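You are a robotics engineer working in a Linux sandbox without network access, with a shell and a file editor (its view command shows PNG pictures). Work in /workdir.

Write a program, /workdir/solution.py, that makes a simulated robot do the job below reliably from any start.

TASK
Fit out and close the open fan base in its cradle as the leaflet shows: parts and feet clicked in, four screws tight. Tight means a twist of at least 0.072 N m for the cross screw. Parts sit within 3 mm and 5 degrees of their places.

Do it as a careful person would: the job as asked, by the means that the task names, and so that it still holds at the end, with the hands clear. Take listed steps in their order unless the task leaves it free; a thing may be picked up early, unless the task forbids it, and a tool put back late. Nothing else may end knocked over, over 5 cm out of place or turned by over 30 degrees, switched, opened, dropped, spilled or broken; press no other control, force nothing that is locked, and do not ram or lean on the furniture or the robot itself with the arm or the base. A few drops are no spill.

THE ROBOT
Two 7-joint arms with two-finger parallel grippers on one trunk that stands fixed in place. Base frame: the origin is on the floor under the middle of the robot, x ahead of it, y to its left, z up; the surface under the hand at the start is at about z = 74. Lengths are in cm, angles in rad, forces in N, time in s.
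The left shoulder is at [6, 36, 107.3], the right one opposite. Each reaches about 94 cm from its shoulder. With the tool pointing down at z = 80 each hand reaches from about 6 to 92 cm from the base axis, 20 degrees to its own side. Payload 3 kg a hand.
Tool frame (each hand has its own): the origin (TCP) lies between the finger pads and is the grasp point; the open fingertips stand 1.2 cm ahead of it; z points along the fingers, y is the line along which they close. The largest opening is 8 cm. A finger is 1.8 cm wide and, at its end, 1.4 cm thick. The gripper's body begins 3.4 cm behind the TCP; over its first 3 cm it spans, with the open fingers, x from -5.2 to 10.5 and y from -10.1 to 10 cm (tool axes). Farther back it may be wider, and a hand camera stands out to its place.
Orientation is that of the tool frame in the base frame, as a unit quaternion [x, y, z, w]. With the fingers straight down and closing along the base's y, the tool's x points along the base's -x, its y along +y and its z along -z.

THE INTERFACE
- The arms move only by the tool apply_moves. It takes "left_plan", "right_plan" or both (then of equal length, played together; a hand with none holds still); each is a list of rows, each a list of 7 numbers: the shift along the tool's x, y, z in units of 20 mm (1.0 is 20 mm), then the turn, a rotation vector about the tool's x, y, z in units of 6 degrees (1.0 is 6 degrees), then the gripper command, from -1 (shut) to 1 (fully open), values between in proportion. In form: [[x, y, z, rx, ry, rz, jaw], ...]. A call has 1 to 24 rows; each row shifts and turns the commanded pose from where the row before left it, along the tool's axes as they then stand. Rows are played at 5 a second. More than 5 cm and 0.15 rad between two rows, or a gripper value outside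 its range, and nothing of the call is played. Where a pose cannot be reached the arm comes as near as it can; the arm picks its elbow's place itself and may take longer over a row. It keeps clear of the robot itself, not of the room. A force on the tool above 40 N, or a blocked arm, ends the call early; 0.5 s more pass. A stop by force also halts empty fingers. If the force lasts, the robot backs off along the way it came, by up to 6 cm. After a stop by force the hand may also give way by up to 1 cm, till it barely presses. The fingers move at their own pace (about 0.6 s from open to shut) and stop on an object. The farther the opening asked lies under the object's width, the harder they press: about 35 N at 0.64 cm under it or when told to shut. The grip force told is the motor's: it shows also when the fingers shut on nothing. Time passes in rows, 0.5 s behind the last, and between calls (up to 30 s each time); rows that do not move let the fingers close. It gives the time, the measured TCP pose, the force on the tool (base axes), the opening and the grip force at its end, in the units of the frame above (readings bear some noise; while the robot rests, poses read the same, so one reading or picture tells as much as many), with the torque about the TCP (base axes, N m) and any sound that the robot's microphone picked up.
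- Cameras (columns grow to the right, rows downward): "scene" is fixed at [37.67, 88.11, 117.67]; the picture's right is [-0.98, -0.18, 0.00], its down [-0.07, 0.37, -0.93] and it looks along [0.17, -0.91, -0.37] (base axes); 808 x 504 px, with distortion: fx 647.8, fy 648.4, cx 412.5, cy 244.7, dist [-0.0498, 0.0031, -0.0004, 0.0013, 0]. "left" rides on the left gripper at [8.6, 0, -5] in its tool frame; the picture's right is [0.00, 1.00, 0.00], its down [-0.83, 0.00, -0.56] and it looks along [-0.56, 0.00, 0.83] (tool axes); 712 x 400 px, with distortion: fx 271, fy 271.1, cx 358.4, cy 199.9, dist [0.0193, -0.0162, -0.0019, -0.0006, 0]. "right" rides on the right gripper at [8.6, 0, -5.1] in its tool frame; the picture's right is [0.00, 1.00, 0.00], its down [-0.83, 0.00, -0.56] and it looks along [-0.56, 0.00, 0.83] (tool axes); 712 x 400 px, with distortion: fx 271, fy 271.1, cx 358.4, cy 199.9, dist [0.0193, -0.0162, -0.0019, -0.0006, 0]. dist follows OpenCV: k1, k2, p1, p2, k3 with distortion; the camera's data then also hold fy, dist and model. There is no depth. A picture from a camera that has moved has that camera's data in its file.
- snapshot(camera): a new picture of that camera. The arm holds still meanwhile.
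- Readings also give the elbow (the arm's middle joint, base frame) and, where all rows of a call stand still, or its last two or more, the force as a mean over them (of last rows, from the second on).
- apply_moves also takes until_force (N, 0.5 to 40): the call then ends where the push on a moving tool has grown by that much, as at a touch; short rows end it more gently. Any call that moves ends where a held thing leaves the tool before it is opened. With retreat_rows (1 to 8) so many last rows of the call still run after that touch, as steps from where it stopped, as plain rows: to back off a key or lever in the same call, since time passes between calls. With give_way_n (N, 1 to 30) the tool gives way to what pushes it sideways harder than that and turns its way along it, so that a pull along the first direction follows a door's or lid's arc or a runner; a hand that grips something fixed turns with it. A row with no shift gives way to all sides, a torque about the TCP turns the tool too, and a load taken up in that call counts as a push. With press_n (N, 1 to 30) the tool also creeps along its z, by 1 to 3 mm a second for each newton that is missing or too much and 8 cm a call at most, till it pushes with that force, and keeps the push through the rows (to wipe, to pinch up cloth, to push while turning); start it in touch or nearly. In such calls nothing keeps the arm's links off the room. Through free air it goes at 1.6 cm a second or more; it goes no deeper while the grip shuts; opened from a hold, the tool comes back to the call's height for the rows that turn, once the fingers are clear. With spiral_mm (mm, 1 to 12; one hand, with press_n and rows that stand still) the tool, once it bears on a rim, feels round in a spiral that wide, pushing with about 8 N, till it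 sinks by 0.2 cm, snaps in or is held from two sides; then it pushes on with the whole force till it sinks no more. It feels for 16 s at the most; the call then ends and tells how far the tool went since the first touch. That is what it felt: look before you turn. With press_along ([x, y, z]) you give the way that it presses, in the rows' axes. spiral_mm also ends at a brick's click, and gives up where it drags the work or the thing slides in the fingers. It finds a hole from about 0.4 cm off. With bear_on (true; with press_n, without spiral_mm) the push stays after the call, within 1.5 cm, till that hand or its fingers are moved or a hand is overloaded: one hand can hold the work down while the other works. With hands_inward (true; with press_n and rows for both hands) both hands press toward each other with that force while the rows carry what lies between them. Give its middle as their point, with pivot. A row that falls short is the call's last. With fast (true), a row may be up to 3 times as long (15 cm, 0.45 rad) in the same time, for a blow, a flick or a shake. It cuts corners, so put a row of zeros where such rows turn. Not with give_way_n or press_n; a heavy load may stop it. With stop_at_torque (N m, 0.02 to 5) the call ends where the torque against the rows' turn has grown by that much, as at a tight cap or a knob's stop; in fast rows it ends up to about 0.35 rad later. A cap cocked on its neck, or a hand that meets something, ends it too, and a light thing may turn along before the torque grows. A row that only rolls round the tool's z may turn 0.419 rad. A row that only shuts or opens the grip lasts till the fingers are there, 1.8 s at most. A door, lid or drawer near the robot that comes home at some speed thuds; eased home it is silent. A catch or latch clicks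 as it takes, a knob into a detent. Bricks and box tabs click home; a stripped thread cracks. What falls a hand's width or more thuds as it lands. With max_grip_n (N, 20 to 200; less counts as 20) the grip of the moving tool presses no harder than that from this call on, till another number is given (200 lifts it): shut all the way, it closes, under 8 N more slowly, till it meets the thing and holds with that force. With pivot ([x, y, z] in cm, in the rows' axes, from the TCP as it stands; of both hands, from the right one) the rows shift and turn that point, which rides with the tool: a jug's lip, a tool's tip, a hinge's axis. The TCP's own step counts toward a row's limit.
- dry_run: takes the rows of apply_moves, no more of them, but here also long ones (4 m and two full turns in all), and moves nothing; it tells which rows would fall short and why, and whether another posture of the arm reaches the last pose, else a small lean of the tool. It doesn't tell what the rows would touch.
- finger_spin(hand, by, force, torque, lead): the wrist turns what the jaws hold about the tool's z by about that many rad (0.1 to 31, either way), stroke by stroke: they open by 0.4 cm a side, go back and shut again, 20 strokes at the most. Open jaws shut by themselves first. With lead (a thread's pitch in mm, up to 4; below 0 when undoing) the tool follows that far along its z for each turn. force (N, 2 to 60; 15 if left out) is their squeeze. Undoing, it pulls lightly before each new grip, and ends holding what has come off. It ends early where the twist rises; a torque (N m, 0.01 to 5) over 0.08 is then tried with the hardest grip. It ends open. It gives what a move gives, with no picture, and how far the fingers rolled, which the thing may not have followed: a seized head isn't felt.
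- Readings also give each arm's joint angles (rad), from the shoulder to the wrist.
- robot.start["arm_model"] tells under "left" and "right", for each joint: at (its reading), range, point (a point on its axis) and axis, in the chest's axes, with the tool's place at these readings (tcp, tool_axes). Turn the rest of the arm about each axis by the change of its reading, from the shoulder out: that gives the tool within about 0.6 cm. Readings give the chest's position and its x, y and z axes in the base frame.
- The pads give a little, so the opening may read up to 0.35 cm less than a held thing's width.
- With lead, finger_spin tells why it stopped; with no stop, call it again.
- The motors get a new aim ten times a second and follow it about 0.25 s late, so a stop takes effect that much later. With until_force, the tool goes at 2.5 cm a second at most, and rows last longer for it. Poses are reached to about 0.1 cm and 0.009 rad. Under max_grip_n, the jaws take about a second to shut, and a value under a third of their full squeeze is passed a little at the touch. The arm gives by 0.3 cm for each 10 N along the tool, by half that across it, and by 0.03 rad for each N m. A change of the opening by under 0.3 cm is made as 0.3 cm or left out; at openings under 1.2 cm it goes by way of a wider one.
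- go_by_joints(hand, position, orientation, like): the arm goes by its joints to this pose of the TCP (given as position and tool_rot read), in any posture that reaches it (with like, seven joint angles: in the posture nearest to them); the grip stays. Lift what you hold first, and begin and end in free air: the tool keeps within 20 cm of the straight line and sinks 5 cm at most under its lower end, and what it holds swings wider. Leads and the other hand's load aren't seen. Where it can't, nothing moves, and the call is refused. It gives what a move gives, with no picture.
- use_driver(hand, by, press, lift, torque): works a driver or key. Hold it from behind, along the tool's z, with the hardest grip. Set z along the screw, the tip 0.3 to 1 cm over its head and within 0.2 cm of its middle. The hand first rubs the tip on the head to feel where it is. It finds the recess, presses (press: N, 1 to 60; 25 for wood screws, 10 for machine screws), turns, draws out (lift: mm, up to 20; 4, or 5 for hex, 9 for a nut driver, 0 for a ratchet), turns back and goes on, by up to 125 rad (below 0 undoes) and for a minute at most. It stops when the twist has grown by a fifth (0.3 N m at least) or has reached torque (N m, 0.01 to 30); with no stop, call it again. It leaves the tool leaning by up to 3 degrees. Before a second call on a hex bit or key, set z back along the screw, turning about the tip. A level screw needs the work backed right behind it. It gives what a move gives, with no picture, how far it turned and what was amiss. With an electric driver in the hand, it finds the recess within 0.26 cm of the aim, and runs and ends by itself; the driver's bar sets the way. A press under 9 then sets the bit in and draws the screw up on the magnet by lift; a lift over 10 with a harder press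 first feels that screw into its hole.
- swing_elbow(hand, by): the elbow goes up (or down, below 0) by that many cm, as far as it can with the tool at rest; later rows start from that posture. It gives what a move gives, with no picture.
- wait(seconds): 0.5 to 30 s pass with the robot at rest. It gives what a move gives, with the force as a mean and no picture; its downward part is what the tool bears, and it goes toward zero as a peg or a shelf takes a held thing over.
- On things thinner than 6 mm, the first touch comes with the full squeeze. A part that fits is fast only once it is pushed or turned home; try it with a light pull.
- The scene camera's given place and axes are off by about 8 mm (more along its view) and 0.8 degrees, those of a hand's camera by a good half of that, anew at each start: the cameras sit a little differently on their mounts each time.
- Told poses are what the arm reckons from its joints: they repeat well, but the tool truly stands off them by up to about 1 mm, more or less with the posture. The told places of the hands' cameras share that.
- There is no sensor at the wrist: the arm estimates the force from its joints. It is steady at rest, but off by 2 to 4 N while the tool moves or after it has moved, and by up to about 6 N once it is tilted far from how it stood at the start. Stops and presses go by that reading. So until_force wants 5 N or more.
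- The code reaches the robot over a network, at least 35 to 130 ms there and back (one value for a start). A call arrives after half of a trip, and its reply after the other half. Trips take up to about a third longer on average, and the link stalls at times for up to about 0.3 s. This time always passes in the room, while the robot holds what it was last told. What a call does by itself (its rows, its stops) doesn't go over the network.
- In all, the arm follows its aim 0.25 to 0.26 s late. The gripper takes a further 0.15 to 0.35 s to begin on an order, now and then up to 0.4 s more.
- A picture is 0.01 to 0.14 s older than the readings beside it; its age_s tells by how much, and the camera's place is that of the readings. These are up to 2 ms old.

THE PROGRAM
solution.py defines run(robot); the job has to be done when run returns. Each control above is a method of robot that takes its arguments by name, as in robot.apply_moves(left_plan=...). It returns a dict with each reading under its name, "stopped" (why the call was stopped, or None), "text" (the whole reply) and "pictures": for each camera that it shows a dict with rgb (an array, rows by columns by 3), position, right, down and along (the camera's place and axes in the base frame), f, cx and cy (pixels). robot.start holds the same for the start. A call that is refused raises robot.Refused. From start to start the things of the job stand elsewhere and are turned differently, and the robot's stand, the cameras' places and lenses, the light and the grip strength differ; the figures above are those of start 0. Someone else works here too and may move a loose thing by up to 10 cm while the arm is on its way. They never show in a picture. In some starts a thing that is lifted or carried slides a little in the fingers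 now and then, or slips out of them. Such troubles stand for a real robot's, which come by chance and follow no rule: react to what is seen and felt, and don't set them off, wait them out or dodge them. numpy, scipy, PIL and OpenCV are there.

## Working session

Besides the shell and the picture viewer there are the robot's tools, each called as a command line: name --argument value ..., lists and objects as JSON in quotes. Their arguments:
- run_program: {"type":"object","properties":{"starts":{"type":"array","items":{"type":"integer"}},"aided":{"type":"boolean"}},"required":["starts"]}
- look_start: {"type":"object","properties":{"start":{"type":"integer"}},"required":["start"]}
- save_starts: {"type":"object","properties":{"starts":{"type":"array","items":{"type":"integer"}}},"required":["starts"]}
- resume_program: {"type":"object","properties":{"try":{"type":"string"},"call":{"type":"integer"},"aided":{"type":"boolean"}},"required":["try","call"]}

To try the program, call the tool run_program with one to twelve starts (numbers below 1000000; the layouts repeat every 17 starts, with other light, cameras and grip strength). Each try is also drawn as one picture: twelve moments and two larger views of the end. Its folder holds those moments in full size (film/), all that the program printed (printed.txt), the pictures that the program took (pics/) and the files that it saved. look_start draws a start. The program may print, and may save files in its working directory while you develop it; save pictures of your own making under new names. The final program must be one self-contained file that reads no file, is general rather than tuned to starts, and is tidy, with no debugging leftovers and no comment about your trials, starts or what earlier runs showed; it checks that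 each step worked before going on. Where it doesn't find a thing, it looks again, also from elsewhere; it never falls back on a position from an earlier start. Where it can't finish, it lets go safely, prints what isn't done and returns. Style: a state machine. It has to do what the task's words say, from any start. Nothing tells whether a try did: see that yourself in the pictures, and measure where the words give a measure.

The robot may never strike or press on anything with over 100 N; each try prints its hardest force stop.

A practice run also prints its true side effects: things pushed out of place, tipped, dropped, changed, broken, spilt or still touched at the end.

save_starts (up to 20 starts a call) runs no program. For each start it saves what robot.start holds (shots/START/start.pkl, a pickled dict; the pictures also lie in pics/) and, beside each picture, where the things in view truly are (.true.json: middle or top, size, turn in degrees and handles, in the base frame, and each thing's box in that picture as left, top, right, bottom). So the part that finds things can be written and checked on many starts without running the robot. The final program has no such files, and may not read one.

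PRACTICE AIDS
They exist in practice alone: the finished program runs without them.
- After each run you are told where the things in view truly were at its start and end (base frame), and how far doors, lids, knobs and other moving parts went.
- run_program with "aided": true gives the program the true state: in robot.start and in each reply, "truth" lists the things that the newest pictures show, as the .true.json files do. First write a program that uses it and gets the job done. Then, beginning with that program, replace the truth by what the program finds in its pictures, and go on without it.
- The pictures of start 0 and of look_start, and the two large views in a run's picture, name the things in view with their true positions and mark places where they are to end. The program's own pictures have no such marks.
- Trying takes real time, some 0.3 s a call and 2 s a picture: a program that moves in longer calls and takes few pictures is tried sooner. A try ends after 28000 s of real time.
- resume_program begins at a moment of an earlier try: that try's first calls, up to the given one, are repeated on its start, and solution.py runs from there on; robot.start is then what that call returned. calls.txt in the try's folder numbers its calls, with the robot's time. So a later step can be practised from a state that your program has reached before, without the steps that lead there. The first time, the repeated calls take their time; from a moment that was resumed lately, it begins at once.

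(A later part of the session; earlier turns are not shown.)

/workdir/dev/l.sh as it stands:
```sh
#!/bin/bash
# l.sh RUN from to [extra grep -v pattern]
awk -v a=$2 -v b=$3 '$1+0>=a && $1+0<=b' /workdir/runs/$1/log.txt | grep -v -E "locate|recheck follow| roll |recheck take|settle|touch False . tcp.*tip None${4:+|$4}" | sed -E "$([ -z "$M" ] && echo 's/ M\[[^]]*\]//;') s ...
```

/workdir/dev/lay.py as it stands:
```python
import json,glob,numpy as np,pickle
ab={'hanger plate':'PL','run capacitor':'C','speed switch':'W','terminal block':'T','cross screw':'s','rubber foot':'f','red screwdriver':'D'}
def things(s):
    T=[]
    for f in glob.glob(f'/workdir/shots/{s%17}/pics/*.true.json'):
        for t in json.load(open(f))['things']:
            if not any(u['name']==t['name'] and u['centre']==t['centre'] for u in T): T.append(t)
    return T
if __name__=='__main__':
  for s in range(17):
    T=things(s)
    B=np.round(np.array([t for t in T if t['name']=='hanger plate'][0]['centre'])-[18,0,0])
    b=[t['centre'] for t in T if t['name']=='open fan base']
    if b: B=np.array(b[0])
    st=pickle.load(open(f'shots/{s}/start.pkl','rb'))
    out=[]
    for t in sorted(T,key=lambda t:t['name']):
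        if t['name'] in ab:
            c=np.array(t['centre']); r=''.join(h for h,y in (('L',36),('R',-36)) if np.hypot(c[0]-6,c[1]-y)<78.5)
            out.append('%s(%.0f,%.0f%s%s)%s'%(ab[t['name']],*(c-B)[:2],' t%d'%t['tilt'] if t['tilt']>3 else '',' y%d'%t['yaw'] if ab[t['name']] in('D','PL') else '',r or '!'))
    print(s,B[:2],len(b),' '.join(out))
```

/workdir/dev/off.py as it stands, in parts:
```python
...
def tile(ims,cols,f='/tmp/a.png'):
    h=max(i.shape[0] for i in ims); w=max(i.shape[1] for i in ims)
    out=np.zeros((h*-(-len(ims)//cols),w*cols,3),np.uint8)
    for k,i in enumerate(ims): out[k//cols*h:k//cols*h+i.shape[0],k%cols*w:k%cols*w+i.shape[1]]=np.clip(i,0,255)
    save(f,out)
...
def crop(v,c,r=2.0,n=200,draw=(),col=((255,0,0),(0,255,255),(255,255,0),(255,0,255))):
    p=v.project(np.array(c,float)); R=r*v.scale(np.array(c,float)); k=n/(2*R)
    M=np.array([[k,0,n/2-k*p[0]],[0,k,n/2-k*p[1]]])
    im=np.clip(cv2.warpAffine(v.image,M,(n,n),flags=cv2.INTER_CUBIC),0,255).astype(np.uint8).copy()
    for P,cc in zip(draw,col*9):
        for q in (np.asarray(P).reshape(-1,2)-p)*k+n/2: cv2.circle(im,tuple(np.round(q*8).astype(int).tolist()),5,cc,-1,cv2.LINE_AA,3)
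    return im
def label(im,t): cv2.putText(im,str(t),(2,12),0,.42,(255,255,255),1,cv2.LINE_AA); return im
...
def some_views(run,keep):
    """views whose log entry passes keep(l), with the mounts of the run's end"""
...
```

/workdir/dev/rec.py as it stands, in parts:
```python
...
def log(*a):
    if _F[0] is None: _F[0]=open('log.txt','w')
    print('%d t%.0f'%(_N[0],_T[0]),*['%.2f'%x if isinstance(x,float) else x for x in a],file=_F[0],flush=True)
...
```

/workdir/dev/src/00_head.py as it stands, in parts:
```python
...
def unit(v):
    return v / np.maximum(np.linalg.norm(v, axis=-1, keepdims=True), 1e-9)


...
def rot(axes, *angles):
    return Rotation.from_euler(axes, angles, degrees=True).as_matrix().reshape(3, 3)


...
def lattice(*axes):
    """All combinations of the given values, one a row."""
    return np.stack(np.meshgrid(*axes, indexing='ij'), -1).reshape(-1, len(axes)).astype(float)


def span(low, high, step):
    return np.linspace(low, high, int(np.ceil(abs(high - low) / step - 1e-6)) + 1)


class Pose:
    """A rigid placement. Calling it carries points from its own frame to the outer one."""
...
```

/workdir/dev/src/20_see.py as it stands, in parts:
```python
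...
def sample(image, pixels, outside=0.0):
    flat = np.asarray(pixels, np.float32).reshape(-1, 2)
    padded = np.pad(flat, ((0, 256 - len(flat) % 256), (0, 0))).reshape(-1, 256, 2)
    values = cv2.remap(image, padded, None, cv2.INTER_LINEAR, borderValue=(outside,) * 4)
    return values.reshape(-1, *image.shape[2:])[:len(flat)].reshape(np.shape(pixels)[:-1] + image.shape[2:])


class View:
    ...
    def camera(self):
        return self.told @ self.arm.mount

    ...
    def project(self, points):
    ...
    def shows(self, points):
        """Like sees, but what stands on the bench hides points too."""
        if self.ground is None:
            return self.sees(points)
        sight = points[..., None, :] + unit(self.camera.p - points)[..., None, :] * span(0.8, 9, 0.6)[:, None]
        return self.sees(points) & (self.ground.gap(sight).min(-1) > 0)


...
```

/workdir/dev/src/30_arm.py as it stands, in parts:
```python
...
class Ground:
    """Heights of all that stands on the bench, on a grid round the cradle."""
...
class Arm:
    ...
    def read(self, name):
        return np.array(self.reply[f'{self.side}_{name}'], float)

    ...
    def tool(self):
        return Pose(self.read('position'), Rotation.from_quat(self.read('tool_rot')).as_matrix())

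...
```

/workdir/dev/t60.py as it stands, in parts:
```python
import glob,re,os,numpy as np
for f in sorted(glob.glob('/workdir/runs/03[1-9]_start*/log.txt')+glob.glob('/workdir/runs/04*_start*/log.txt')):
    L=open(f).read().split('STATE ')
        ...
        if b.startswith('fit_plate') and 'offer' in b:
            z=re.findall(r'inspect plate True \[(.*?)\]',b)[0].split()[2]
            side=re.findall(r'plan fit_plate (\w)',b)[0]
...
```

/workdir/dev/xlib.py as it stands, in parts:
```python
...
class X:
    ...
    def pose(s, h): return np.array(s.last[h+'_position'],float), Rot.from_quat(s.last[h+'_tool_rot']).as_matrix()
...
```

run_program --starts '[7,13,2,0,11,15]' --aided true

```text
start 7: the program ran to its end; ended at 1116 s after 549 calls; force stops 0; side effects: none; picture: runs/039_start7/film.png
truly, at the start (base frame, cm): hanger plate middle [77.2, 1.0, 74.6], turned -88.0 degrees; run capacitor middle [75.5, 26.7, 74.9], turned 119.0 degrees; speed switch middle [43.4, 2.4, 75.0], turned -6.0 degrees; terminal block middle [63.8, 24.7, 74.9], turned 146.0 degrees; cross screw middle [43.0, 10.3, 74.8], turned -16.0 degrees; cross screw middle [71.5, 1.4, 74.9], turned -121.0 degrees; cross screw middle [65.8, -14.6, 74.8], turned -70.0 degrees; cross screw middle [73.8, 4.6, 74.9], turned -105.0 degrees; rubber foot middle [43.4, -11.2, 75.0], turned -78.0 degrees; rubber foot middle [77.3, -19.5, 75.0], turned -82.0 degrees; rubber foot middle [72.7, -6.9, 75.1], turned -107.0 degrees; solder tube middle [61.0, 42.4, 87.2], turned -90.0 degrees; felt ring middle [52.5, -41.5, 74.7], turned -90.0 degrees; sleeve bush middle [58.5, -41.5, 74.7], turned -90.0 degrees; shaft spacer middle [64.5, -41.5, 74.6], turned -90.0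 degrees; red screwdriver middle [71.7, -29.1, 75.5], turned 1.0 degrees
truly, at the end (base frame, cm): hanger plate middle [59.0, 0.9, 80.3], turned -90.0 degrees; cross screw middle [43.0, 10.3, 74.8], turned -16.0 degrees; cross screw middle [37.3, 16.0, 74.3], turned -52.0 degrees; cross screw middle [65.8, -14.6, 74.8], turned -70.0 degrees; cross screw middle [53.4, -18.2, 76.0], turned -100.0 degrees; rubber foot middle [43.4, -11.2, 75.0], turned -78.0 degrees; rubber foot middle [77.3, -19.5, 75.0], turned -82.0 degrees; rubber foot middle [40.9, 0.9, 75.0], turned -133.0 degrees; checked towel middle [41.1, 69.5, 83.6], its own corners [[27.0, 51.7, 83.6], [55.0, 51.8, 83.6], [54.3, 87.2, 83.6], [27.4, 87.4, 83.6]], 99% lying open; fuse tube middle [61.0, 49.2, 86.2], turned -90.0 degrees; solder tube middle [61.0, 42.4, 87.2], turned -90.0 degrees; round capacitor middle [61.0, 56.0, 86.9], turned -90.0 degrees; oil bottle middle [61.0, 62.8, 89.0], turned -90.0 degrees; studded end shield middle [55.0, -52.0, 78.1], turned -84.0 degrees; felt ring middle [52.5, -41.5, 74.7], turned -90.0 degrees; sleeve bush middle [58.5, -41.5, 74.7], turned -90.0 degrees
fit_part: dropped capacitor
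fit_part: the fingers did not get hold of the capacitor
fit_part: the fingers did not get hold of the capacitor
fit_part: the fingers did not get hold of the capacitor
fit_part: dropped switch
fit_part: dropped terminal block
fit_part: the terminal block is not where it was
Done: parts, plate and feet are in and the screws are tight.
END 7 ['tight', 'tight', 'tight', 'tight'] t 1115

start 13: the program ran to its end; ended at 742 s after 407 calls; force stops 0; side effects: none; picture: runs/039_start13/film.png
truly, at the start (base frame, cm): hanger plate middle [76.5, -0.6, 74.6], turned -87.0 degrees; run capacitor middle [78.5, 15.7, 74.9], turned -125.0 degrees; speed switch middle [52.4, 28.3, 75.0], turned 121.0 degrees; terminal block middle [43.8, -0.1, 74.9], turned 52.0 degrees; cross screw middle [46.8, -5.3, 74.8], turned -133.0 degrees; cross screw middle [78.5, -10.1, 74.9], turned 169.0 degrees; cross screw middle [81.1, -7.8, 74.9], turned 144.0 degrees; cross screw middle [48.2, -1.5, 74.8], turned -147.0 degrees; rubber foot middle [77.9, -5.0, 75.1], turned 142.0 degrees; rubber foot middle [50.3, -14.9, 75.0], turned 31.0 degrees; rubber foot middle [46.1, -16.2, 75.0], turned -151.0 degrees; solder tube middle [61.0, 42.4, 87.2], turned -90.0 degrees; fuse tube middle [61.0, 49.2, 86.2], turned -90.0 degrees; round capacitor middle [61.0, 56.0, 86.9], turned -90.0 degrees; open fan base middle [59.0, 1.0, 77.5], turned -90.0 degrees; red screwdriver middle [72.3, -24.8, 75.5], turned 27.0 degrees
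truly, at the end (base frame, cm): hanger plate middle [59.2, 1.2, 80.3], turned -90.0 degrees; speed switch middle [59.1, 0.8, 78.1], turned -90.0 degrees; terminal block middle [59.2, -4.8, 78.0], turned 90.0 degrees; cross screw middle [46.8, -5.3, 74.8], turned -133.0 degrees; cross screw middle [65.5, -18.3, 76.0], turned 167.0 degrees; cross screw middle [61.5, -18.2, 76.0], turned -155.0 degrees; cross screw middle [48.0, -2.5, 74.3], turned -173.0 degrees; rubber foot middle [40.9, 6.9, 75.0], turned 145.0 degrees; rubber foot middle [50.3, -14.9, 75.0], turned 31.0 degrees; rubber foot middle [46.1, -16.2, 75.0], turned -151.0 degrees; checked towel middle [41.1, 69.5, 83.6], its own corners [[27.0, 51.7, 83.6], [55.0, 51.8, 83.6], [54.3, 87.2, 83.6], [27.4, 87.4, 83.6]], 99% lying open; fuse tube middle [61.0, 49.2, 86.2], turned -90.0 degrees; solder tube middle [61.0, 42.4, 87.2], turned -90.0 degrees; round capacitor middle [61.0, 56.0, 86.9], turned -90.0 degrees; oil bottle middle [61.0, 62.8, 89.0], turned -90.0 degrees; studded end shield middle [55.0, -52.0, 78.1], turned -84.0 degrees
fit_part: dropped capacitor
fit_part: dropped switch
Done: parts, plate and feet are in and the screws are tight.
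END 7 ['tight', 'tight', 'tight', 'tight'] t 741

start 2: the program ran to its end; ended at 622 s after 361 calls; force stops 0; side effects: none; picture: runs/039_start2/film.png
truly, at the start (base frame, cm): hanger plate middle [81.3, -12.5, 74.6], turned -92.0 degrees; run capacitor middle [64.3, 16.6, 74.9], turned -148.0 degrees; speed switch middle [73.8, 12.9, 75.0], turned 49.0 degrees; terminal block middle [60.6, 10.4, 74.9], turned 172.0 degrees; cross screw middle [76.4, -32.9, 74.8], turned -115.0 degrees; cross screw middle [72.3, 2.4, 76.0], turned -77.0 degrees; cross screw middle [50.5, -33.6, 74.8], turned -147.0 degrees; cross screw middle [83.0, -17.4, 74.9], turned 166.0 degrees; rubber foot middle [51.1, -28.9, 75.0], turned -49.0 degrees; rubber foot middle [51.6, -4.5, 75.0], turned -175.0 degrees; rubber foot middle [83.7, -28.3, 75.0], turned -76.0 degrees; open fan base middle [64.0, -9.0, 77.5], turned -90.0 degrees; felt ring middle [57.5, -51.5, 74.7], turned -90.0 degrees; solder tube middle [66.0, 32.4, 87.2], turned -90.0 degrees; sleeve bush middle [63.5, -51.5, 74.7], turned -90.0 degrees; studded end shield middle [60.0, -62.0, 78.1], turned -84.0 degrees
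truly, at the end (base frame, cm): hanger plate middle [64.1, -9.1, 80.3], turned -90.0 degrees; run capacitor middle [64.1, -3.8, 77.9], turned -89.0 degrees; speed switch middle [64.1, -9.5, 78.1], turned -90.0 degrees; terminal block middle [64.1, -15.1, 78.0], turned 89.0 degrees; cross screw middle [76.4, -32.9, 74.8], turned -115.0 degrees; cross screw middle [50.5, -33.6, 74.8], turned -147.0 degrees; cross screw middle [66.5, -28.3, 76.0], turned 166.0 degrees; rubber foot middle [51.1, -28.9, 75.0], turned -49.0 degrees; rubber foot middle [51.6, -4.5, 75.0], turned -175.0 degrees; rubber foot middle [83.7, -28.3, 75.0], turned -76.0 degrees; checked towel middle [46.1, 59.5, 83.6], its own corners [[32.0, 41.7, 83.6], [60.0, 41.8, 83.6], [59.3, 77.2, 83.6], [32.4, 77.4, 83.6]], 99% lying open; oil bottle middle [66.0, 52.8, 89.0], turned -90.0 degrees; round capacitor middle [66.0, 46.0, 86.9], turned -90.0 degrees; copper wire reel middle [66.0, 59.1, 86.0], turned -90.0 degrees; fuse tube middle [66.0, 39.2, 86.2], turned -90.0 degrees; felt ring middle [57.5, -51.5, 74.7], turned -90.0 degrees
fit_part: dropped capacitor
fit_part: dropped switch
fit_part: dropped terminal block
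Done: parts, plate and feet are in and the screws are tight.
END 7 ['tight', 'tight', 'tight', 'tight'] t 621

start 0: the program ran to its end; ended at 873 s after 354 calls; force stops 0; side effects: none; picture: runs/039_start0/film.png
truly, at the start (base frame, cm): hanger plate middle [77.2, 11.0, 74.6], turned -88.0 degrees; run capacitor middle [66.2, 35.2, 74.9], turned 99.0 degrees; speed switch middle [40.8, 10.6, 75.0], turned -137.0 degrees; terminal block middle [46.1, 19.6, 74.9], turned 15.0 degrees; cross screw middle [45.8, -16.2, 74.8], turned -137.0 degrees; cross screw middle [78.0, 11.7, 76.1], turned -107.0 degrees; cross screw middle [44.9, -8.1, 74.8], turned 162.0 degrees; cross screw middle [45.2, 8.5, 74.8], turned -24.0 degrees; rubber foot middle [76.3, 8.2, 75.1], turned 172.0 degrees; rubber foot middle [77.6, -5.3, 75.0], turned 141.0 degrees; rubber foot middle [73.2, -1.6, 75.0], turned 88.0 degrees; red screwdriver middle [57.7, -23.3, 75.5], turned -18.0 degrees; open fan base middle [59.0, 11.0, 77.5], turned -90.0 degrees; sleeve bush middle [58.5, -31.5, 74.7], turned -90.0 degrees; felt ring middle [52.5, -31.5, 74.7], turned -90.0 degrees; shaft spacer middle [64.5, -31.5, 74.6], turned -90.0 degrees
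truly, at the end (base frame, cm): hanger plate middle [77.2, 11.0, 74.6], turned -88.0 degrees; run capacitor middle [59.1, 16.4, 77.9], turned -90.0 degrees; speed switch middle [59.1, 10.8, 78.1], turned 90.0 degrees; terminal block middle [56.0, 7.1, 76.5], turned 148.0 degrees; cross screw middle [45.8, -16.2, 74.8], turned -137.0 degrees; cross screw middle [78.0, 11.7, 76.1], turned -107.0 degrees; cross screw middle [44.9, -8.1, 74.8], turned 162.0 degrees; cross screw middle [53.5, -8.3, 76.0], turned -21.0 degrees; rubber foot middle [76.3, 8.2, 75.1], turned 172.0 degrees; rubber foot middle [77.6, -5.3, 75.0], turned 141.0 degrees; rubber foot middle [73.2, -1.6, 75.0], turned 88.0 degrees; solder tube middle [61.0, 52.4, 87.2], turned -90.0 degrees; fuse tube middle [61.0, 59.2, 86.2], turned -90.0 degrees; studded end shield middle [55.0, -42.0, 78.1], turned -84.0 degrees; felt ring middle [52.5, -31.5, 74.7], turned -90.0 degrees; front end shield middle [55.0, -72.0, 75.5], turned -98.0 degrees
fit_part: dropped switch
fit_part: dropped terminal block
fit_part: no hand can take the terminal block
fit_part: no hand can take the terminal block
fit_part: no hand can take the terminal block
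fit_part: no hand can take the terminal block
fit_part: no hand can take the terminal block
Not done: the terminal block is not in; the plate is not in; a foot is not in; a foot is not in; a foot is not in
END 2 ['tight', 'tight', 'tight', 'tight'] t 872

start 11: the program ran to its end; ended at 610 s after 389 calls; force stops 0; side effects: none; picture: runs/039_start11/film.png
truly, at the start (base frame, cm): hanger plate middle [82.3, 11.4, 74.6], turned -89.0 degrees; run capacitor middle [49.7, 9.5, 74.9], turned -60.0 degrees; speed switch middle [63.2, 31.8, 75.0], turned 169.0 degrees; terminal block middle [51.3, 30.3, 74.9], turned 113.0 degrees; cross screw middle [76.4, 10.7, 74.9], turned -48.0 degrees; cross screw middle [48.2, -5.0, 74.8], turned 36.0 degrees; cross screw middle [53.8, -9.0, 74.8], turned -122.0 degrees; cross screw middle [87.0, 7.4, 74.9], turned -128.0 degrees; rubber foot middle [63.4, -16.8, 74.9], turned -102.0 degrees; rubber foot middle [79.3, 7.1, 75.1], turned 52.0 degrees; rubber foot middle [81.4, -9.2, 75.0], turned 72.0 degrees; open fan base middle [64.0, 11.0, 77.5], turned -90.0 degrees; solder tube middle [66.0, 52.4, 87.2], turned -90.0 degrees; red screwdriver middle [68.9, -22.5, 75.5], turned -20.0 degrees; felt ring middle [57.5, -31.5, 74.7], turned -90.0 degrees; sleeve bush middle [63.5, -31.5, 74.7], turned -90.0 degrees
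truly, at the end (base frame, cm): hanger plate middle [63.9, 11.0, 80.3], turned -89.0 degrees; cross screw middle [58.5, -8.3, 76.0], turned -42.0 degrees; cross screw middle [48.2, -5.0, 74.8], turned 36.0 degrees; cross screw middle [53.8, -9.0, 74.8], turned -122.0 degrees; cross screw middle [62.4, -8.2, 76.0], turned -95.0 degrees; rubber foot middle [63.4, -16.8, 74.9], turned -102.0 degrees; rubber foot middle [43.1, -10.1, 75.0], turned 49.0 degrees; rubber foot middle [81.4, -9.2, 75.0], turned 72.0 degrees; solder tube middle [66.0, 52.4, 87.2], turned -90.0 degrees; fuse tube middle [66.0, 59.2, 86.2], turned -90.0 degrees; round capacitor middle [66.0, 66.0, 86.9], turned -90.0 degrees; checked towel middle [46.1, 79.5, 83.6], its own corners [[32.0, 61.7, 83.6], [60.0, 61.8, 83.6], [59.3, 97.2, 83.6], [32.4, 97.4, 83.6]], 99% lying open; studded end shield middle [60.0, -42.0, 78.1], turned -84.0 degrees; oil bottle middle [66.0, 72.8, 89.0], turned -90.0 degrees; felt ring middle [57.5, -31.5, 74.7], turned -90.0 degrees
fit_part: dropped capacitor
fit_part: dropped switch
fit_part: dropped terminal block
make_room: the screw has moved
Done: parts, plate and feet are in and the screws are tight.
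END 7 ['tight', 'tight', 'tight', 'tight'] t 609

start 15: the program ran to its end; ended at 780 s after 533 calls; force stops 0; side effects: none; picture: runs/039_start15/film.png
truly, at the start (base frame, cm): hanger plate middle [76.8, 4.9, 74.6], turned -92.0 degrees; run capacitor middle [42.2, 4.7, 74.9], turned 173.0 degrees; speed switch middle [51.1, 14.5, 75.0], turned -34.0 degrees; terminal block middle [62.0, 22.3, 74.9], turned 167.0 degrees; cross screw middle [44.1, -0.7, 74.8], turned -25.0 degrees; cross screw middle [76.8, -2.0, 74.9], turned -31.0 degrees; cross screw middle [74.6, -6.8, 74.8], turned -17.0 degrees; cross screw middle [74.9, 4.2, 74.9], turned -115.0 degrees; rubber foot middle [79.0, -19.4, 75.0], turned 171.0 degrees; rubber foot middle [68.9, -17.4, 74.9], turned 117.0 degrees; rubber foot middle [44.3, -19.8, 75.0], turned -96.0 degrees; solder tube middle [61.0, 37.4, 87.2], turned -90.0 degrees; fuse tube middle [61.0, 44.2, 86.2], turned -90.0 degrees; round capacitor middle [61.0, 51.0, 86.9], turned -90.0 degrees; red screwdriver middle [63.3, -35.1, 75.5], turned -13.0 degrees; felt ring middle [52.5, -46.5, 74.7], turned -90.0 degrees
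truly, at the end (base frame, cm): hanger plate middle [76.8, 4.9, 74.6], turned -92.0 degrees; run capacitor middle [40.9, 8.2, 74.9], turned -88.0 degrees; speed switch middle [51.1, 14.5, 75.0], turned -34.0 degrees; terminal block middle [62.0, 22.3, 74.9], turned 167.0 degrees; cross screw middle [44.1, -0.7, 74.8], turned -25.0 degrees; cross screw middle [76.8, -2.0, 74.9], turned -31.0 degrees; cross screw middle [74.6, -6.8, 74.8], turned -17.0 degrees; cross screw middle [74.9, 4.2, 74.9], turned -115.0 degrees; rubber foot middle [79.0, -19.4, 75.0], turned 171.0 degrees; rubber foot middle [68.9, -17.4, 74.9], turned 117.0 degrees; rubber foot middle [44.3, -19.8, 75.0], turned -96.0 degrees; checked towel middle [41.1, 64.5, 83.6], its own corners [[27.1, 46.6, 83.6], [55.0, 46.8, 83.6], [54.4, 82.2, 83.6], [27.4, 82.3, 83.6]], 99% lying open; round capacitor middle [61.0, 51.0, 86.9], turned -90.0 degrees; oil bottle middle [61.0, 57.8, 89.0], turned -90.0 degrees; fuse tube middle [61.0, 44.2, 86.2], turned -90.0 degrees; solder tube middle [61.0, 37.4, 87.2], turned -90.0 degrees
fit_part: dropped capacitor
fit_part: the capacitor did not click in
fit_part: the capacitor did not click in
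fit_part: the capacitor did not click in
fit_part: the capacitor did not click in
fit_part: the capacitor did not click in
fit_part: the capacitor did not click in
Not done: the capacitor is not in; the switch is not in; the terminal block is not in; the plate is not in; a foot is not in; a foot is not in; a foot is not in
END 0 ['tight', 'tight', 'tight', 'tight'] t 779
```

```bash
cd /workdir; dev/l.sh 039_start15 45 200 "recheck|elbow|base" | head -48; ls runs/039_start15/pics | tail -3
```

```text
45 inspect screw True [74.67 -6.79 74.8] r[2.5 0. 0.] tilt 0
51 inspect screw True [76.78 -2. 74.8] r[-1.6 0. 0.] tilt 0
57 inspect screw True [74.93 4.24 74.83] r[-1.1 0. 0.] tilt 0
57 STATE fit_part cpu 26
63 inspect capacitor True [42.54 4.63 74.87] r[-97.2 0. 0.] tilt 0
63 plan fit_part r cost 5.5 lean 0 spin 90 pick [42.54 4.63 76.22] [-7. -0. 0.] open 3.1 hold [0. 0. 1.35] -> [59.1 1.6 77.] [90. 0. 0.] tilt 0
80 took capacitor 1.90 [-0.05 0. 1.29] z[0. 0.]
80 DROP at row 9 of 15
83 TROUBLE dropped capacitor ['r tcp [56.38 2.39 85.64] tip [56.39 2.44 83.48] F[0. 0.7 0.5] w0.00']
85 STATE search cpu 28
98 found capacitor 1 [(0.76, [55.7, -0.5, 76.5])]
105 inspect capacitor True [55.73 -0.48 76.41] r[0.8 0. 0.] tilt 0
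105 STATE fit_part cpu 31
111 inspect capacitor True [55.72 -0.45 76.4] r[1.2 0. 0.] tilt 0
111 plan fit_part None
111 plan shift r cost 10.9 lean None spin 0 pick [55.72 -0.81 77.02] [0. 0. 0.] open 5.5 hold [0. 0.36 0.62] -> [40.9 7.9 74.] [0. 0. 0.] tilt 0
120 took capacitor 4.42 [0.1 0.36 0.72] z[0. 0.]
122 touch True r tcp [40.93 7.63 75.44] tip [40.83 8. 73.85] F[1.7 1.1 1.8] w4.42
124 STATE fit_part cpu 36
130 inspect capacitor True [40.84 8.04 74.9] r[0.7 0. 0.] tilt 0
130 plan fit_part r cost 4.4 lean 0 spin 90 pick [40.84 8.04 76.25] [91. -0. 0.] open 3.1 hold [0. 0. 1.35] -> [58.9 1.6 77.] [90. 0. 0.] tilt 0
140 took capacitor 1.90 [-0.01 0. 1.25] z[0. 0.]
142 load 0.76 [-0.01 0. 1.25] z[0. 0.] -> [-0.06 0.01 1.35] z[0.1 0.1] 
146 touch True r tcp [58.87 1.5 79.13] tip [58.85 1.55 76.91] F[1.2 -0.7 0.5] w1.90
146 offer [58.85 1.55 77.8] sunk 0.89
147 press None r tcp [58.99 1.6 79.14] tip [58.98 1.66 76.92] F[-4.8 -5.1 25.1] w1.90
148 press None r tcp [59.03 1.64 79.13] tip [59.03 1.7 76.91] F[-3.8 -5. 30.1] w1.90
149 press None r tcp [58.85 1.55 79.12] tip [58.84 1.61 76.9] F[0. -0.4 2.9] w1.90
156 load 0.78 [-0.06 0.01 1.35] z[0.1 0.1] -> [-0.09 0.02 1.34] z[0.2 0.1] 
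161 touch True r tcp [58.81 1.48 79.14] tip [58.8 1.57 76.93] F[0.4 0.7 -0.3] w1.90
161 offer [58.75 1.52 77.8] sunk 0.87
162 press None r tcp [58.96 1.55 79.11] tip [58.96 1.64 76.9] F[-3.8 -0.7 24.3] w1.90
163 press None r tcp [59.01 1.58 79.1] tip [59.01 1.67 76.89] F[-5.3 -1.9 28.3] w1.90
164 press None r tcp [58.86 1.44 79.12] tip [58.86 1.53 76.91] F[0. 3.6 3.5] w1.90
171 load 0.78 [-0.09 0.02 1.34] z[0.2 0.1] -> [-0.1 0.03 1.34] z[0.3 0.] 
176 touch True r tcp [58.87 1.37 79.12] tip [58.84 1.46 76.91] F[-0.2 -0.1 2.] w1.90
176 offer [58.77 1.45 77.8] sunk 0.89
177 press None r tcp [58.97 1.49 79.1] tip [58.96 1.59 76.89] F[-4.5 -3.4 25.7] w1.90
178 press None r tcp [59.01 1.52 79.1] tip [59. 1.62 76.89] F[-5. -3.9 29.5] w1.90
179 press None r tcp [58.87 1.44 79.1] tip [58.85 1.53 76.89] F[1.3 2.6 3.7] w1.90
184 TROUBLE the capacitor did not click in ['r tcp [58.92 -8.92 84.57] tip [58.89 -8.82 82.36] F[0.8 0.8 2.1] w1.90']
185 STATE put_back cpu 39
187 touch True r tcp [40.97 8.12 76.41] tip [40.95 8.22 74.2] F[-0.4 -0.6 1.2] w1.87
189 STATE fit_part cpu 39
195 inspect capacitor True [40.91 8.1 74.91] r[0.9 0. 0.] tilt 0
195 plan fit_part r cost 4.1 lean 0 spin 90 pick [40.91 8.1 76.26] [91. -0. 0.] open 3.1 hold [0. 0. 1.35] -> [58.8 1.4 77.] [90. 0. 0.] tilt 0
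571_right.png
573_right.json
573_right.png
```

```bash
cd /workdir/dev; cat > t70.py <<'E'
from off import *
ims=[]
for run,ns,c in (('039_start15',(59,61,63),[42.54,4.63,74.87]),('039_start15',(126,128,130),[40.84,8.04,74.9]),('039_start15',(142,),None),('039_start15',(107,),[55.72,-.45,76.4])):
    for n,v in some_views(run,lambda l:l['n'] in ns).items():
        ims.append(label(crop(v,c or v.tool([0,0,1.3]),3.2,320),n))
tile(ims,4)
E
ulimit -v 3000000; timeout 300 python t70.py; cd ..; dev/l.sh 039_start7 60 330 "recheck|elbow|base|press|touch" | head -48
```

```text
64 took capacitor 1.90 [-0.86 0. 1.28] z[30. 0.]
64 DROP at row 31 of 38
68 TROUBLE dropped capacitor ['l tcp [60.12 8.48 85.63] tip [60.19 8.83 83.25] F[0.3 1.1 -0.3] w0.00']
70 STATE search cpu 29
82 found capacitor 1 [(0.4, [59.6, 4.2, 78.5]), (0.35, [63.7, -13.4, 76.1]), (0.34, [62.2, -15.7, 74.9]), (0.3, [60.2, -36.1, 74.9])]
88 inspect capacitor True [59.55 3.44 77.98] r[-89.8 -40.4 -1.4] tilt 40
88 STATE fit_part cpu 48
94 inspect capacitor True [59.57 3.41 77.97] r[-90. -42.6 -0.4] tilt 43
94 plan fit_part None
94 plan shift l cost 6.1 lean -42 spin 0 pick [59.57 3.55 78.92] [-90. 1. -0.] open 6.0 hold [-0.13 0. 0.95] -> [41. 18.9 74.] [-90. -33. 0.] tilt 9
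102 TROUBLE the fingers did not get hold of the capacitor ['l tcp [59.55 3.51 78.91] tip None F[0.9 -0.9 2.8] w6.02']
103 STATE fit_part cpu 70
109 inspect capacitor True [59.9 3.39 77.97] r[-89.6 -42.3 -0.2] tilt 42
109 plan fit_part None
109 plan shift l cost 8.9 lean -42 spin 0 pick [59.9 3.53 78.91] [-90. 0. -0.] open 6.0 hold [-0.13 0. 0.95] -> [41. 18.9 74.] [-90. -33. 0.] tilt 9
118 TROUBLE the fingers did not get hold of the capacitor ['l tcp [59.9 3.5 78.89] tip None F[1.3 1.1 2.3] w6.02']
119 STATE fit_part cpu 91
125 inspect capacitor True [60.27 3.39 77.95] r[-90.8 -40.5 0.8] tilt 41
125 plan fit_part None
125 plan shift l cost 13.6 lean -42 spin 0 pick [60.26 3.9 78.96] [-90. -1. 1.] open 6.0 hold [-0.53 0. 1.] -> [41. 18.9 74.] [-105. -42. 0.] tilt 0
134 TROUBLE the fingers did not get hold of the capacitor ['l tcp [60.25 3.98 78.89] tip None F[1.3 -0.2 2.9] w6.03']
135 STATE fit_part cpu 113
141 inspect capacitor True [60.62 3.4 77.93] r[-87.4 -40.6 -2.7] tilt 41
141 plan fit_part None
141 plan shift l cost 25.8 lean None spin 0 pick [60.26 3.4 78.92] [-0. 0. 0.] open 3.5 hold [-0.36 0. 0.99] -> [41. -20.1 74.] [-240. 0. 0.] tilt 41
150 took capacitor 2.53 [-0.36 0. 0.96] z[-1.3 37.3]
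155 STATE fit_part cpu 132
165 inspect capacitor True [40.94 -20.39 74.88] r[29.9 0. 0.] tilt 0
165 plan fit_part l cost 5.3 lean 0 spin 270 pick [40.94 -20.39 76.23] [-60. -0. 0.] open 3.1 hold [0. 0. 1.35] -> [58.9 6.6 77.] [-90. 0. 0.] tilt 0
181 took capacitor 1.90 [0.05 0. 1.31] z[0. 0.]
183 load 0.89 [0.05 0. 1.31] z[0. 0.] -> [0.02 0.01 1.31] z[0. -0.] 
188 offer [59.16 6.52 77.8] sunk 0.65
189 ! ['heard: snap'] None
192 STATE fit_part cpu 134
198 inspect switch True [43.46 2.3 74.97] r[83.6 0. 0.] tilt 0
198 plan fit_part l cost 3.6 lean 0 spin 270 pick [43.46 2.3 76.27] [-6. -0. 0.] open 4.1 hold [0. 0. 1.3] -> [59.1 0.5 77.] [-90. 0. 0.] tilt 0
211 took switch 2.91 [0. 0. 1.26] z[0. 0.]
211 DROP at row 8 of 14
214 TROUBLE dropped switch ['l tcp [56.47 0.29 85.72] tip [56.47 0.3 83.46] F[0.7 0.1 -1.2] w0.00']
216 STATE search cpu 137
228 found switch 1 [(0.42, [56.0, 3.2, 76.7]), (0.34, [56.2, 11.1, 80.6]), (0.3, [56.0, -9.3, 78.6]), (0.25, [63.6, 8.6, 78.7])]
234 inspect switch True [55.95 3.19 76.67] r[-4.3 2.1 175.] tilt 175
234 STATE fit_part cpu 161
240 inspect switch True [55.97 3.21 76.7] r[-4.3 0.7 175.] tilt 175
240 plan fit_part None
240 plan shift l cost 40.1 lean None spin 0 pick [55.27 3.01 77.1] [0. 0. 0.] open 5.0 hold [-0.7 0.2 0.4] -> [41. -20.1 74.] [-30. 0. 0.] tilt 175
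249 took switch 3.35 [-0.65 0.2 0.43] z[179. -4.9]
253 STATE fit_part cpu 186
```

View /tmp/a.png

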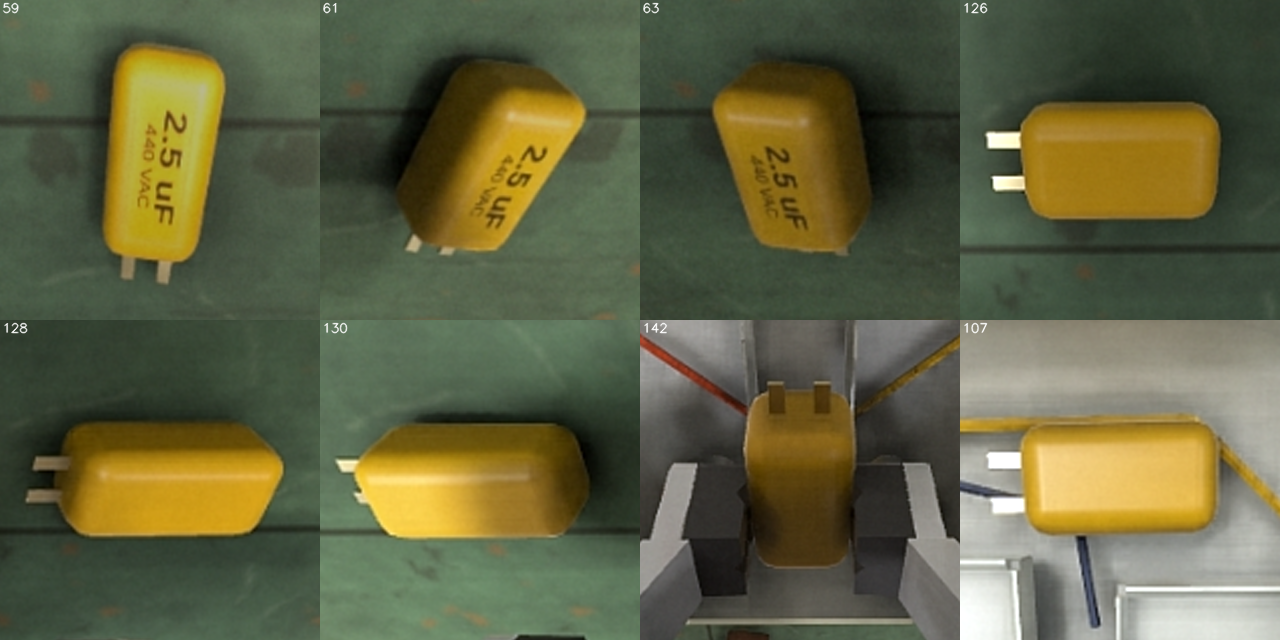

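```bash
cd /workdir/dev; sed -n 1,110p src/20_see.py; cat > t71.py <<'E'
from off import *
import re
def inks(views,pose):
    patch = pose(lattice(span(-0.5, 0.5, 0.05), span(-1.2, 1.2, 0.05), [0.87])); out=[]
    for view in views:
        c=unit(view.camera.p - patch.mean(0)) @ pose.R[:, 2]
        if c > 0.3 and view.shows(patch).mean() > 0.9:
            red = np.float32(sample(view.image[..., 0], view.project(patch)).reshape(21, -1))
            paper = cv2.morphologyEx(red, cv2.MORPH_CLOSE, np.ones((1, 11)))
            out.append((c,np.percentile(1 - red / (paper + 1e-3), 85)))
    return out
rows=[]
for f in sorted(glob.glob('/workdir/runs/03[1-9]_start*/log.txt')):
    run=f.split('/')[-2]; L=open(f).read().splitlines(); k=0
    for a,l in zip(L,L[1:]):
        if 'inspect capacitor True' in l:
            ns=eval(re.findall(r'locate (\[.*?\])',a)[0]); p,r=[np.array(x.split(),float) for x in re.findall(r'\[(.*?)\]',l)]
            V=list(some_views(run,lambda l:l['n'] in ns).values()); pose=Pose(p,rot('ZYX',*r))
            g=Ground(Pose(*V[0].log['cradle']))
            for v in V: v.ground=g
            rows.append((run,ns[-1],k,p[2],pose.tilt,[inks(V,pose@Pose(R=rot('Y',t))) for t in (0,90,180,270)])); k+=1
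pickle.dump(rows,open('/tmp/ink.pkl','wb'))
F=[r for r in rows if r[2]==0]
print('top',np.sort([np.median([i for c,i in r[5][0]]) for r in F]).round(2))
print('top single',np.sort([i for r in F for c,i in r[5][0]]).round(2)[:12])
print('sides',np.sort([i for r in F for s in r[5][1:] for c,i in s]).round(2)[-25:])
for r in rows:
    if r[2]: print(r[0],r[1],'z%.1f tilt %d'%r[3:5],[[round(float(i),2) for c,i in s] for s in r[5]])
E
ulimit -v 3000000; timeout 550 python t71.py
```

```text
# ---------------------------------------------------------------------------------- seeing

CAMERA = Pose((8.62, 0, -5.05), rot('YZ', -34.22, 90))       # in its hand's frame; axes: right, down, along


def ramp(value, zero, one):
    return np.clip((value - zero) / (one - zero), 0, 1)


def blurred(image, sigma):
    return cv2.GaussianBlur(image, (0, 0), sigma)


def hues(image):
    """Two measures of colour that do not depend on brightness: green over red, green over blue."""
    logs = np.log(image + 4)
    return logs[..., 1] - logs[..., 0], logs[..., 1] - logs[..., 2]


def sample(image, pixels, outside=0.0):
    flat = np.asarray(pixels, np.float32).reshape(-1, 2)
    padded = np.pad(flat, ((0, 256 - len(flat) % 256), (0, 0))).reshape(-1, 256, 2)
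    values = cv2.remap(image, padded, None, cv2.INTER_LINEAR, borderValue=(outside,) * 4)
    return values.reshape(-1, *image.shape[2:])[:len(flat)].reshape(np.shape(pixels)[:-1] + image.shape[2:])


class View:
    """A picture from a hand's camera, balanced so that the green bench has its usual colour."""
    BENCH = np.array([75, 90, 70], np.float32)

    def __init__(self, picture, arm):
        self.arm, self.width = arm, arm.width
        axes = np.column_stack([picture['right'], picture['down'], picture['along']])
        self.told = Pose(picture['position'] - arm.skew, Rotation.from_matrix(axes).as_matrix())
        self.tool = self.told @ CAMERA.inv()
        self.focal = np.array([picture['f'], picture.get('fy', picture['f'])])
        self.centre = np.array([picture['cx'], picture['cy']])
        self.dist = np.array(picture.get('dist', np.zeros(5)), float)
        raw = np.asarray(picture['rgb'], np.float32)
        small = cv2.resize(raw, None, fx=0.125, fy=0.125, interpolation=cv2.INTER_AREA)
        over_red, over_blue = hues(small)
        bench = small[(over_red > 0.1) & (over_blue > 0.08)]
        if len(bench) > 300:
            arm.gain = self.BENCH / np.median(bench, axis=0)
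        self.image = raw * arm.gain
        self.size = np.array(raw.shape[1::-1])
        self.ground = None
        self.cache = {}

    @property
    def camera(self):
        return self.told @ self.arm.mount

    def in_frame(self, frame):
        """The same picture, placed in another frame."""
        twin = copy.copy(self)
        twin.told, twin.tool, twin.ground = frame.inv() @ self.told, frame.inv() @ self.tool, None
        return twin

    def project(self, points):
        c = self.camera.inv()(points)
        depth = np.maximum(c[..., 2], 0.01)
        x, y = c[..., 0] / depth, c[..., 1] / depth
        k1, k2, p1, p2, k3 = self.dist
        r2 = np.minimum(x * x + y * y, 2.8)
        bulge = 1 + r2 * (k1 + r2 * (k2 + r2 * k3)) + np.clip(2 * p1 * y + 2 * p2 * x, -0.05, 0.05)
        return np.stack([x * bulge + p2 * r2, y * bulge + p1 * r2], -1) * self.focal + self.centre

    def scale(self, point):
        """Pixels to the cm at a point."""
        return self.focal[0] / max(self.camera.inv()(point)[2], 1)

    def cached(self, key, make):
        if key not in self.cache:
            self.cache[key] = make()
        return self.cache[key]

    def tint(self, name):
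        """For each pixel, from 0 to 1, how well it has the named colour."""
        def make():
            image = blurred(self.image, 1.2)
            (u, v), light = hues(image), image.mean(-1)
            return {'green': lambda: ramp(u, 0.05, 0.12) * ramp(v, 0.08, 0.16),
                    'brown': lambda: ramp(u, -0.1, -0.2) * ramp(v, 0.12, 0.2) * ramp(v, 0.65, 0.5),
                    'red': lambda: ramp(u, -0.35, -0.55) * ramp(v, 0.35, 0.2),
                    'yellow': lambda: ramp(v, 0.5, 0.8) * ramp(u, 0.12, 0.02) * ramp(u, -0.5, -0.35),
                    'grey': lambda: ramp(u + v, 0.3, 0.18) * ramp(u, -0.2, -0.1) * ramp(np.abs(v - 0.05), 0.25, 0.17),
                    'black': lambda: self.tint('grey') * ramp(light, 100, 70),
                    'glossy': lambda: (self.tint('grey') + self.tint('black')) / 2,
                    'pale': lambda: ramp(u, 0.11, 0.04) * ramp(u, -0.18, -0.1) * ramp(v, 0.38, 0.28) * ramp(light, 55, 80),
                    'glint': lambda: ramp(blurred(self.tint('grey'), 3), 0.02, 0.3) * 1.5 * (
                        blurred(np.linalg.norm(self.grain(0), axis=-1), 3.5) - np.linalg.norm(self.grain(3.5), axis=-1)),
                    }[name]().astype(np.float32)
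        return self.cached(name, make)

    @property
    def slopes(self):
        """The slopes of the colours along the rows and the columns; hue counts more than brightness."""
        def make():
            logs = np.sqrt(blurred(self.image, 0.8) + 10)
            logs = logs + 2 * blurred(logs - logs.mean(-1, keepdims=True), 0.6)
            return [cv2.Sobel(logs, cv2.CV_32F, *order, scale=1 / 8) for order in ((1, 0), (0, 1))]
        return self.cached('slopes', make)

    @property
    def noise(self):
        """The squared slope from which on an edge is believed."""
        return self.cached('noise', lambda: 0.004 + 3 * float(np.median(sum(dot(s, s) for s in self.slopes)[::3, ::3])))

top [0.1  0.11 0.11 0.11 0.12 0.12 0.12 0.12 0.12 0.12 0.13 0.13 0.13 0.13 0.13 0.13 0.14 0.14 0.14 0.15 0.16 0.16 0.16 0.16 0.16 0.16 0.17 0.17 0.17 0.17 0.17 0.18 0.18 0.19 0.19 0.19 0.19 0.2  0.2
 0.21 0.21 0.21 0.22 0.22 0.22 0.22 0.24 0.26]
top single [0.05 0.08 0.09 0.09 0.09 0.09 0.09 0.09 0.09 0.09 0.1  0.1 ]
sides [0.04 0.04 0.04 0.04 0.04 0.04 0.04 0.04 0.04 0.05 0.05 0.05 0.05 0.05 0.05 0.05 0.05 0.05 0.05 0.05 0.05 0.05 0.06 0.06 0.08]
031_start45 93 z74.9 tilt 0 [[0.16, 0.12, 0.11], [], [], [0.04, 0.05]]
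032_start62 71 z74.8 tilt 0 [[0.22, 0.16, 0.16], [], [], [0.01, 0.01]]
033_start53 83 z74.8 tilt 0 [[0.17, 0.16, 0.17], [0.02, 0.03], [], []]
034_start57 75 z74.8 tilt 0 [[0.17, 0.14, 0.12], [0.04, 0.05], [], []]
034_start57 81 z74.8 tilt 0 [[0.15, 0.13, 0.12], [0.04, 0.04], [], []]
034_start63 72 z74.8 tilt 0 [[0.14, 0.12, 0.1], [0.04, 0.04], [], []]
035_start10 75 z74.9 tilt 0 [[0.13, 0.12, 0.13], [0.05], [], [0.03]]
035_start10 81 z74.8 tilt 0 [[0.14, 0.11, 0.12], [0.04], [], [0.03]]
035_start13 95 z76.5 tilt 79 [[0.03, 0.03], [0.01, 0.02, 0.02], [], []]
035_start13 101 z76.5 tilt 88 [[], [0.01, 0.02, 0.02], [], []]
035_start13 121 z76.6 tilt 85 [[], [0.01, 0.02, 0.02], [], []]
035_start5 95 z74.8 tilt 0 [[0.19, 0.19, 0.17], [0.03], [], []]
035_start5 101 z74.8 tilt 0 [[0.2, 0.18, 0.16], [0.04], [], []]
035_start5 135 z74.8 tilt 0 [[0.16, 0.12, 0.16], [], [], [0.05]]
035_start6 129 z74.9 tilt 0 [[0.15, 0.15, 0.14], [0.04], [], [0.03]]
035_start6 165 z74.9 tilt 0 [[0.19, 0.1, 0.18], [], [], [0.04]]
035_start6 171 z74.9 tilt 0 [[0.2, 0.11, 0.18], [], [], [0.04]]
035_start8 61 z74.8 tilt 0 [[0.23, 0.22, 0.09], [0.02], [], []]
036_start13 83 z74.9 tilt 0 [[0.14, 0.11, 0.12], [0.05], [], []]
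036_start13 89 z74.9 tilt 0 [[0.16, 0.11, 0.12], [0.06], [], []]
036_start13 158 z74.9 tilt 0 [[0.16, 0.12, 0.13], [0.04], [], [0.04]]
036_start2 91 z74.8 tilt 0 [[0.24, 0.17, 0.14], [], [], [0.02, 0.02]]
036_start2 97 z74.9 tilt 0 [[0.23, 0.15, 0.09], [], [], [0.02, 0.02]]
036_start7 92 z76.5 tilt 89 [[], [], [], [0.02, 0.03, 0.03]]
036_start7 98 z76.5 tilt 88 [[0.04], [0.02, 0.02, 0.02], [], []]
036_start7 117 z75.0 tilt 0 [[0.02, 0.03, 0.01], [], [], [0.06]]
036_start7 188 z75.0 tilt 0 [[0.02, 0.02, 0.01], [], [], [0.05]]
036_start7 257 z75.0 tilt 6 [[0.03, 0.02, 0.01], [], [], [0.04]]
036_start7 324 z74.9 tilt 0 [[0.03, 0.02, 0.01], [], [], [0.04]]
036_start7 393 z75.0 tilt 5 [[0.02, 0.02, 0.01], [], [], [0.04]]
036_start7 459 z75.0 tilt 7 [[0.03, 0.02, 0.01], [], [], [0.04]]
038_start68 106 z78.2 tilt 11 [[0.06, 0.14, 0.19], [0.01, 0.02], [], []]
038_start68 112 z78.3 tilt 0 [[0.06, 0.11, 0.21], [0.02, 0.02], [], []]
038_start68 181 z78.4 tilt 0 [[0.21, 0.11, 0.13], [0.01], [], [0.02]]
038_start68 250 z78.5 tilt 0 [[0.19, 0.1, 0.15], [0.01], [], [0.02]]
038_start68 287 z78.1 tilt 8 [[0.07, 0.14, 0.2], [0.01, 0.02], [], []]
038_start68 293 z78.2 tilt 0 [[0.07, 0.13, 0.21], [0.01, 0.01], [], []]
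038_start70 88 z74.8 tilt 0 [[0.2, 0.16, 0.17], [0.02, 0.02], [], []]
039_start11 89 z74.9 tilt 0 [[0.17, 0.06, 0.13], [0.03], [], []]
039_start11 95 z74.9 tilt 0 [[0.17, 0.06, 0.13], [0.03], [], []]
039_start13 99 z75.0 tilt 0 [[0.14, 0.11, 0.13], [0.05], [], []]
039_start13 105 z74.9 tilt 0 [[0.14, 0.11, 0.13], [0.05], [], []]
039_start15 105 z76.4 tilt 0 [[0.01, 0.01, 0.01], [], [], []]
039_start15 111 z76.4 tilt 0 [[0.01, 0.01, 0.01], [], [], []]
039_start15 130 z74.9 tilt 0 [[0.01, 0.01, 0.01], [], [], [0.02, 0.02]]
039_start15 195 z74.9 tilt 0 [[0.01, 0.01, 0.01], [0.03], [], [0.02]]
039_start15 264 z74.9 tilt 0 [[0.01, 0.01, 0.01], [0.03], [], [0.03]]
039_start15 332 z74.9 tilt 0 [[0.01, 0.01, 0.01], [0.03], [], [0.02]]
039_start15 401 z74.9 tilt 0 [[0.01, 0.01, 0.01], [0.03], [], [0.02]]
039_start15 467 z74.9 tilt 0 [[0.01, 0.01, 0.01], [0.03], [], [0.02]]
039_start2 97 z74.9 tilt 0 [[0.24, 0.18, 0.12], [], [], [0.02]]
039_start2 103 z74.9 tilt 0 [[0.24, 0.18, 0.14], [], [], [0.02]]
039_start7 88 z78.0 tilt 40 [[0.21, 0.22, 0.2], [0.03], [], []]
039_start7 94 z78.0 tilt 42 [[0.2, 0.24, 0.22], [0.03], [], []]
039_start7 109 z78.0 tilt 42 [[0.22, 0.24, 0.23], [0.03], [], []]
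039_start7 125 z78.0 tilt 40 [[0.23, 0.21, 0.23], [0.03], [], []]
039_start7 141 z77.9 tilt 40 [[0.23, 0.22, 0.23], [0.03], [], []]
039_start7 165 z74.9 tilt 0 [[0.18, 0.14, 0.12], [], [], [0.03]]
```

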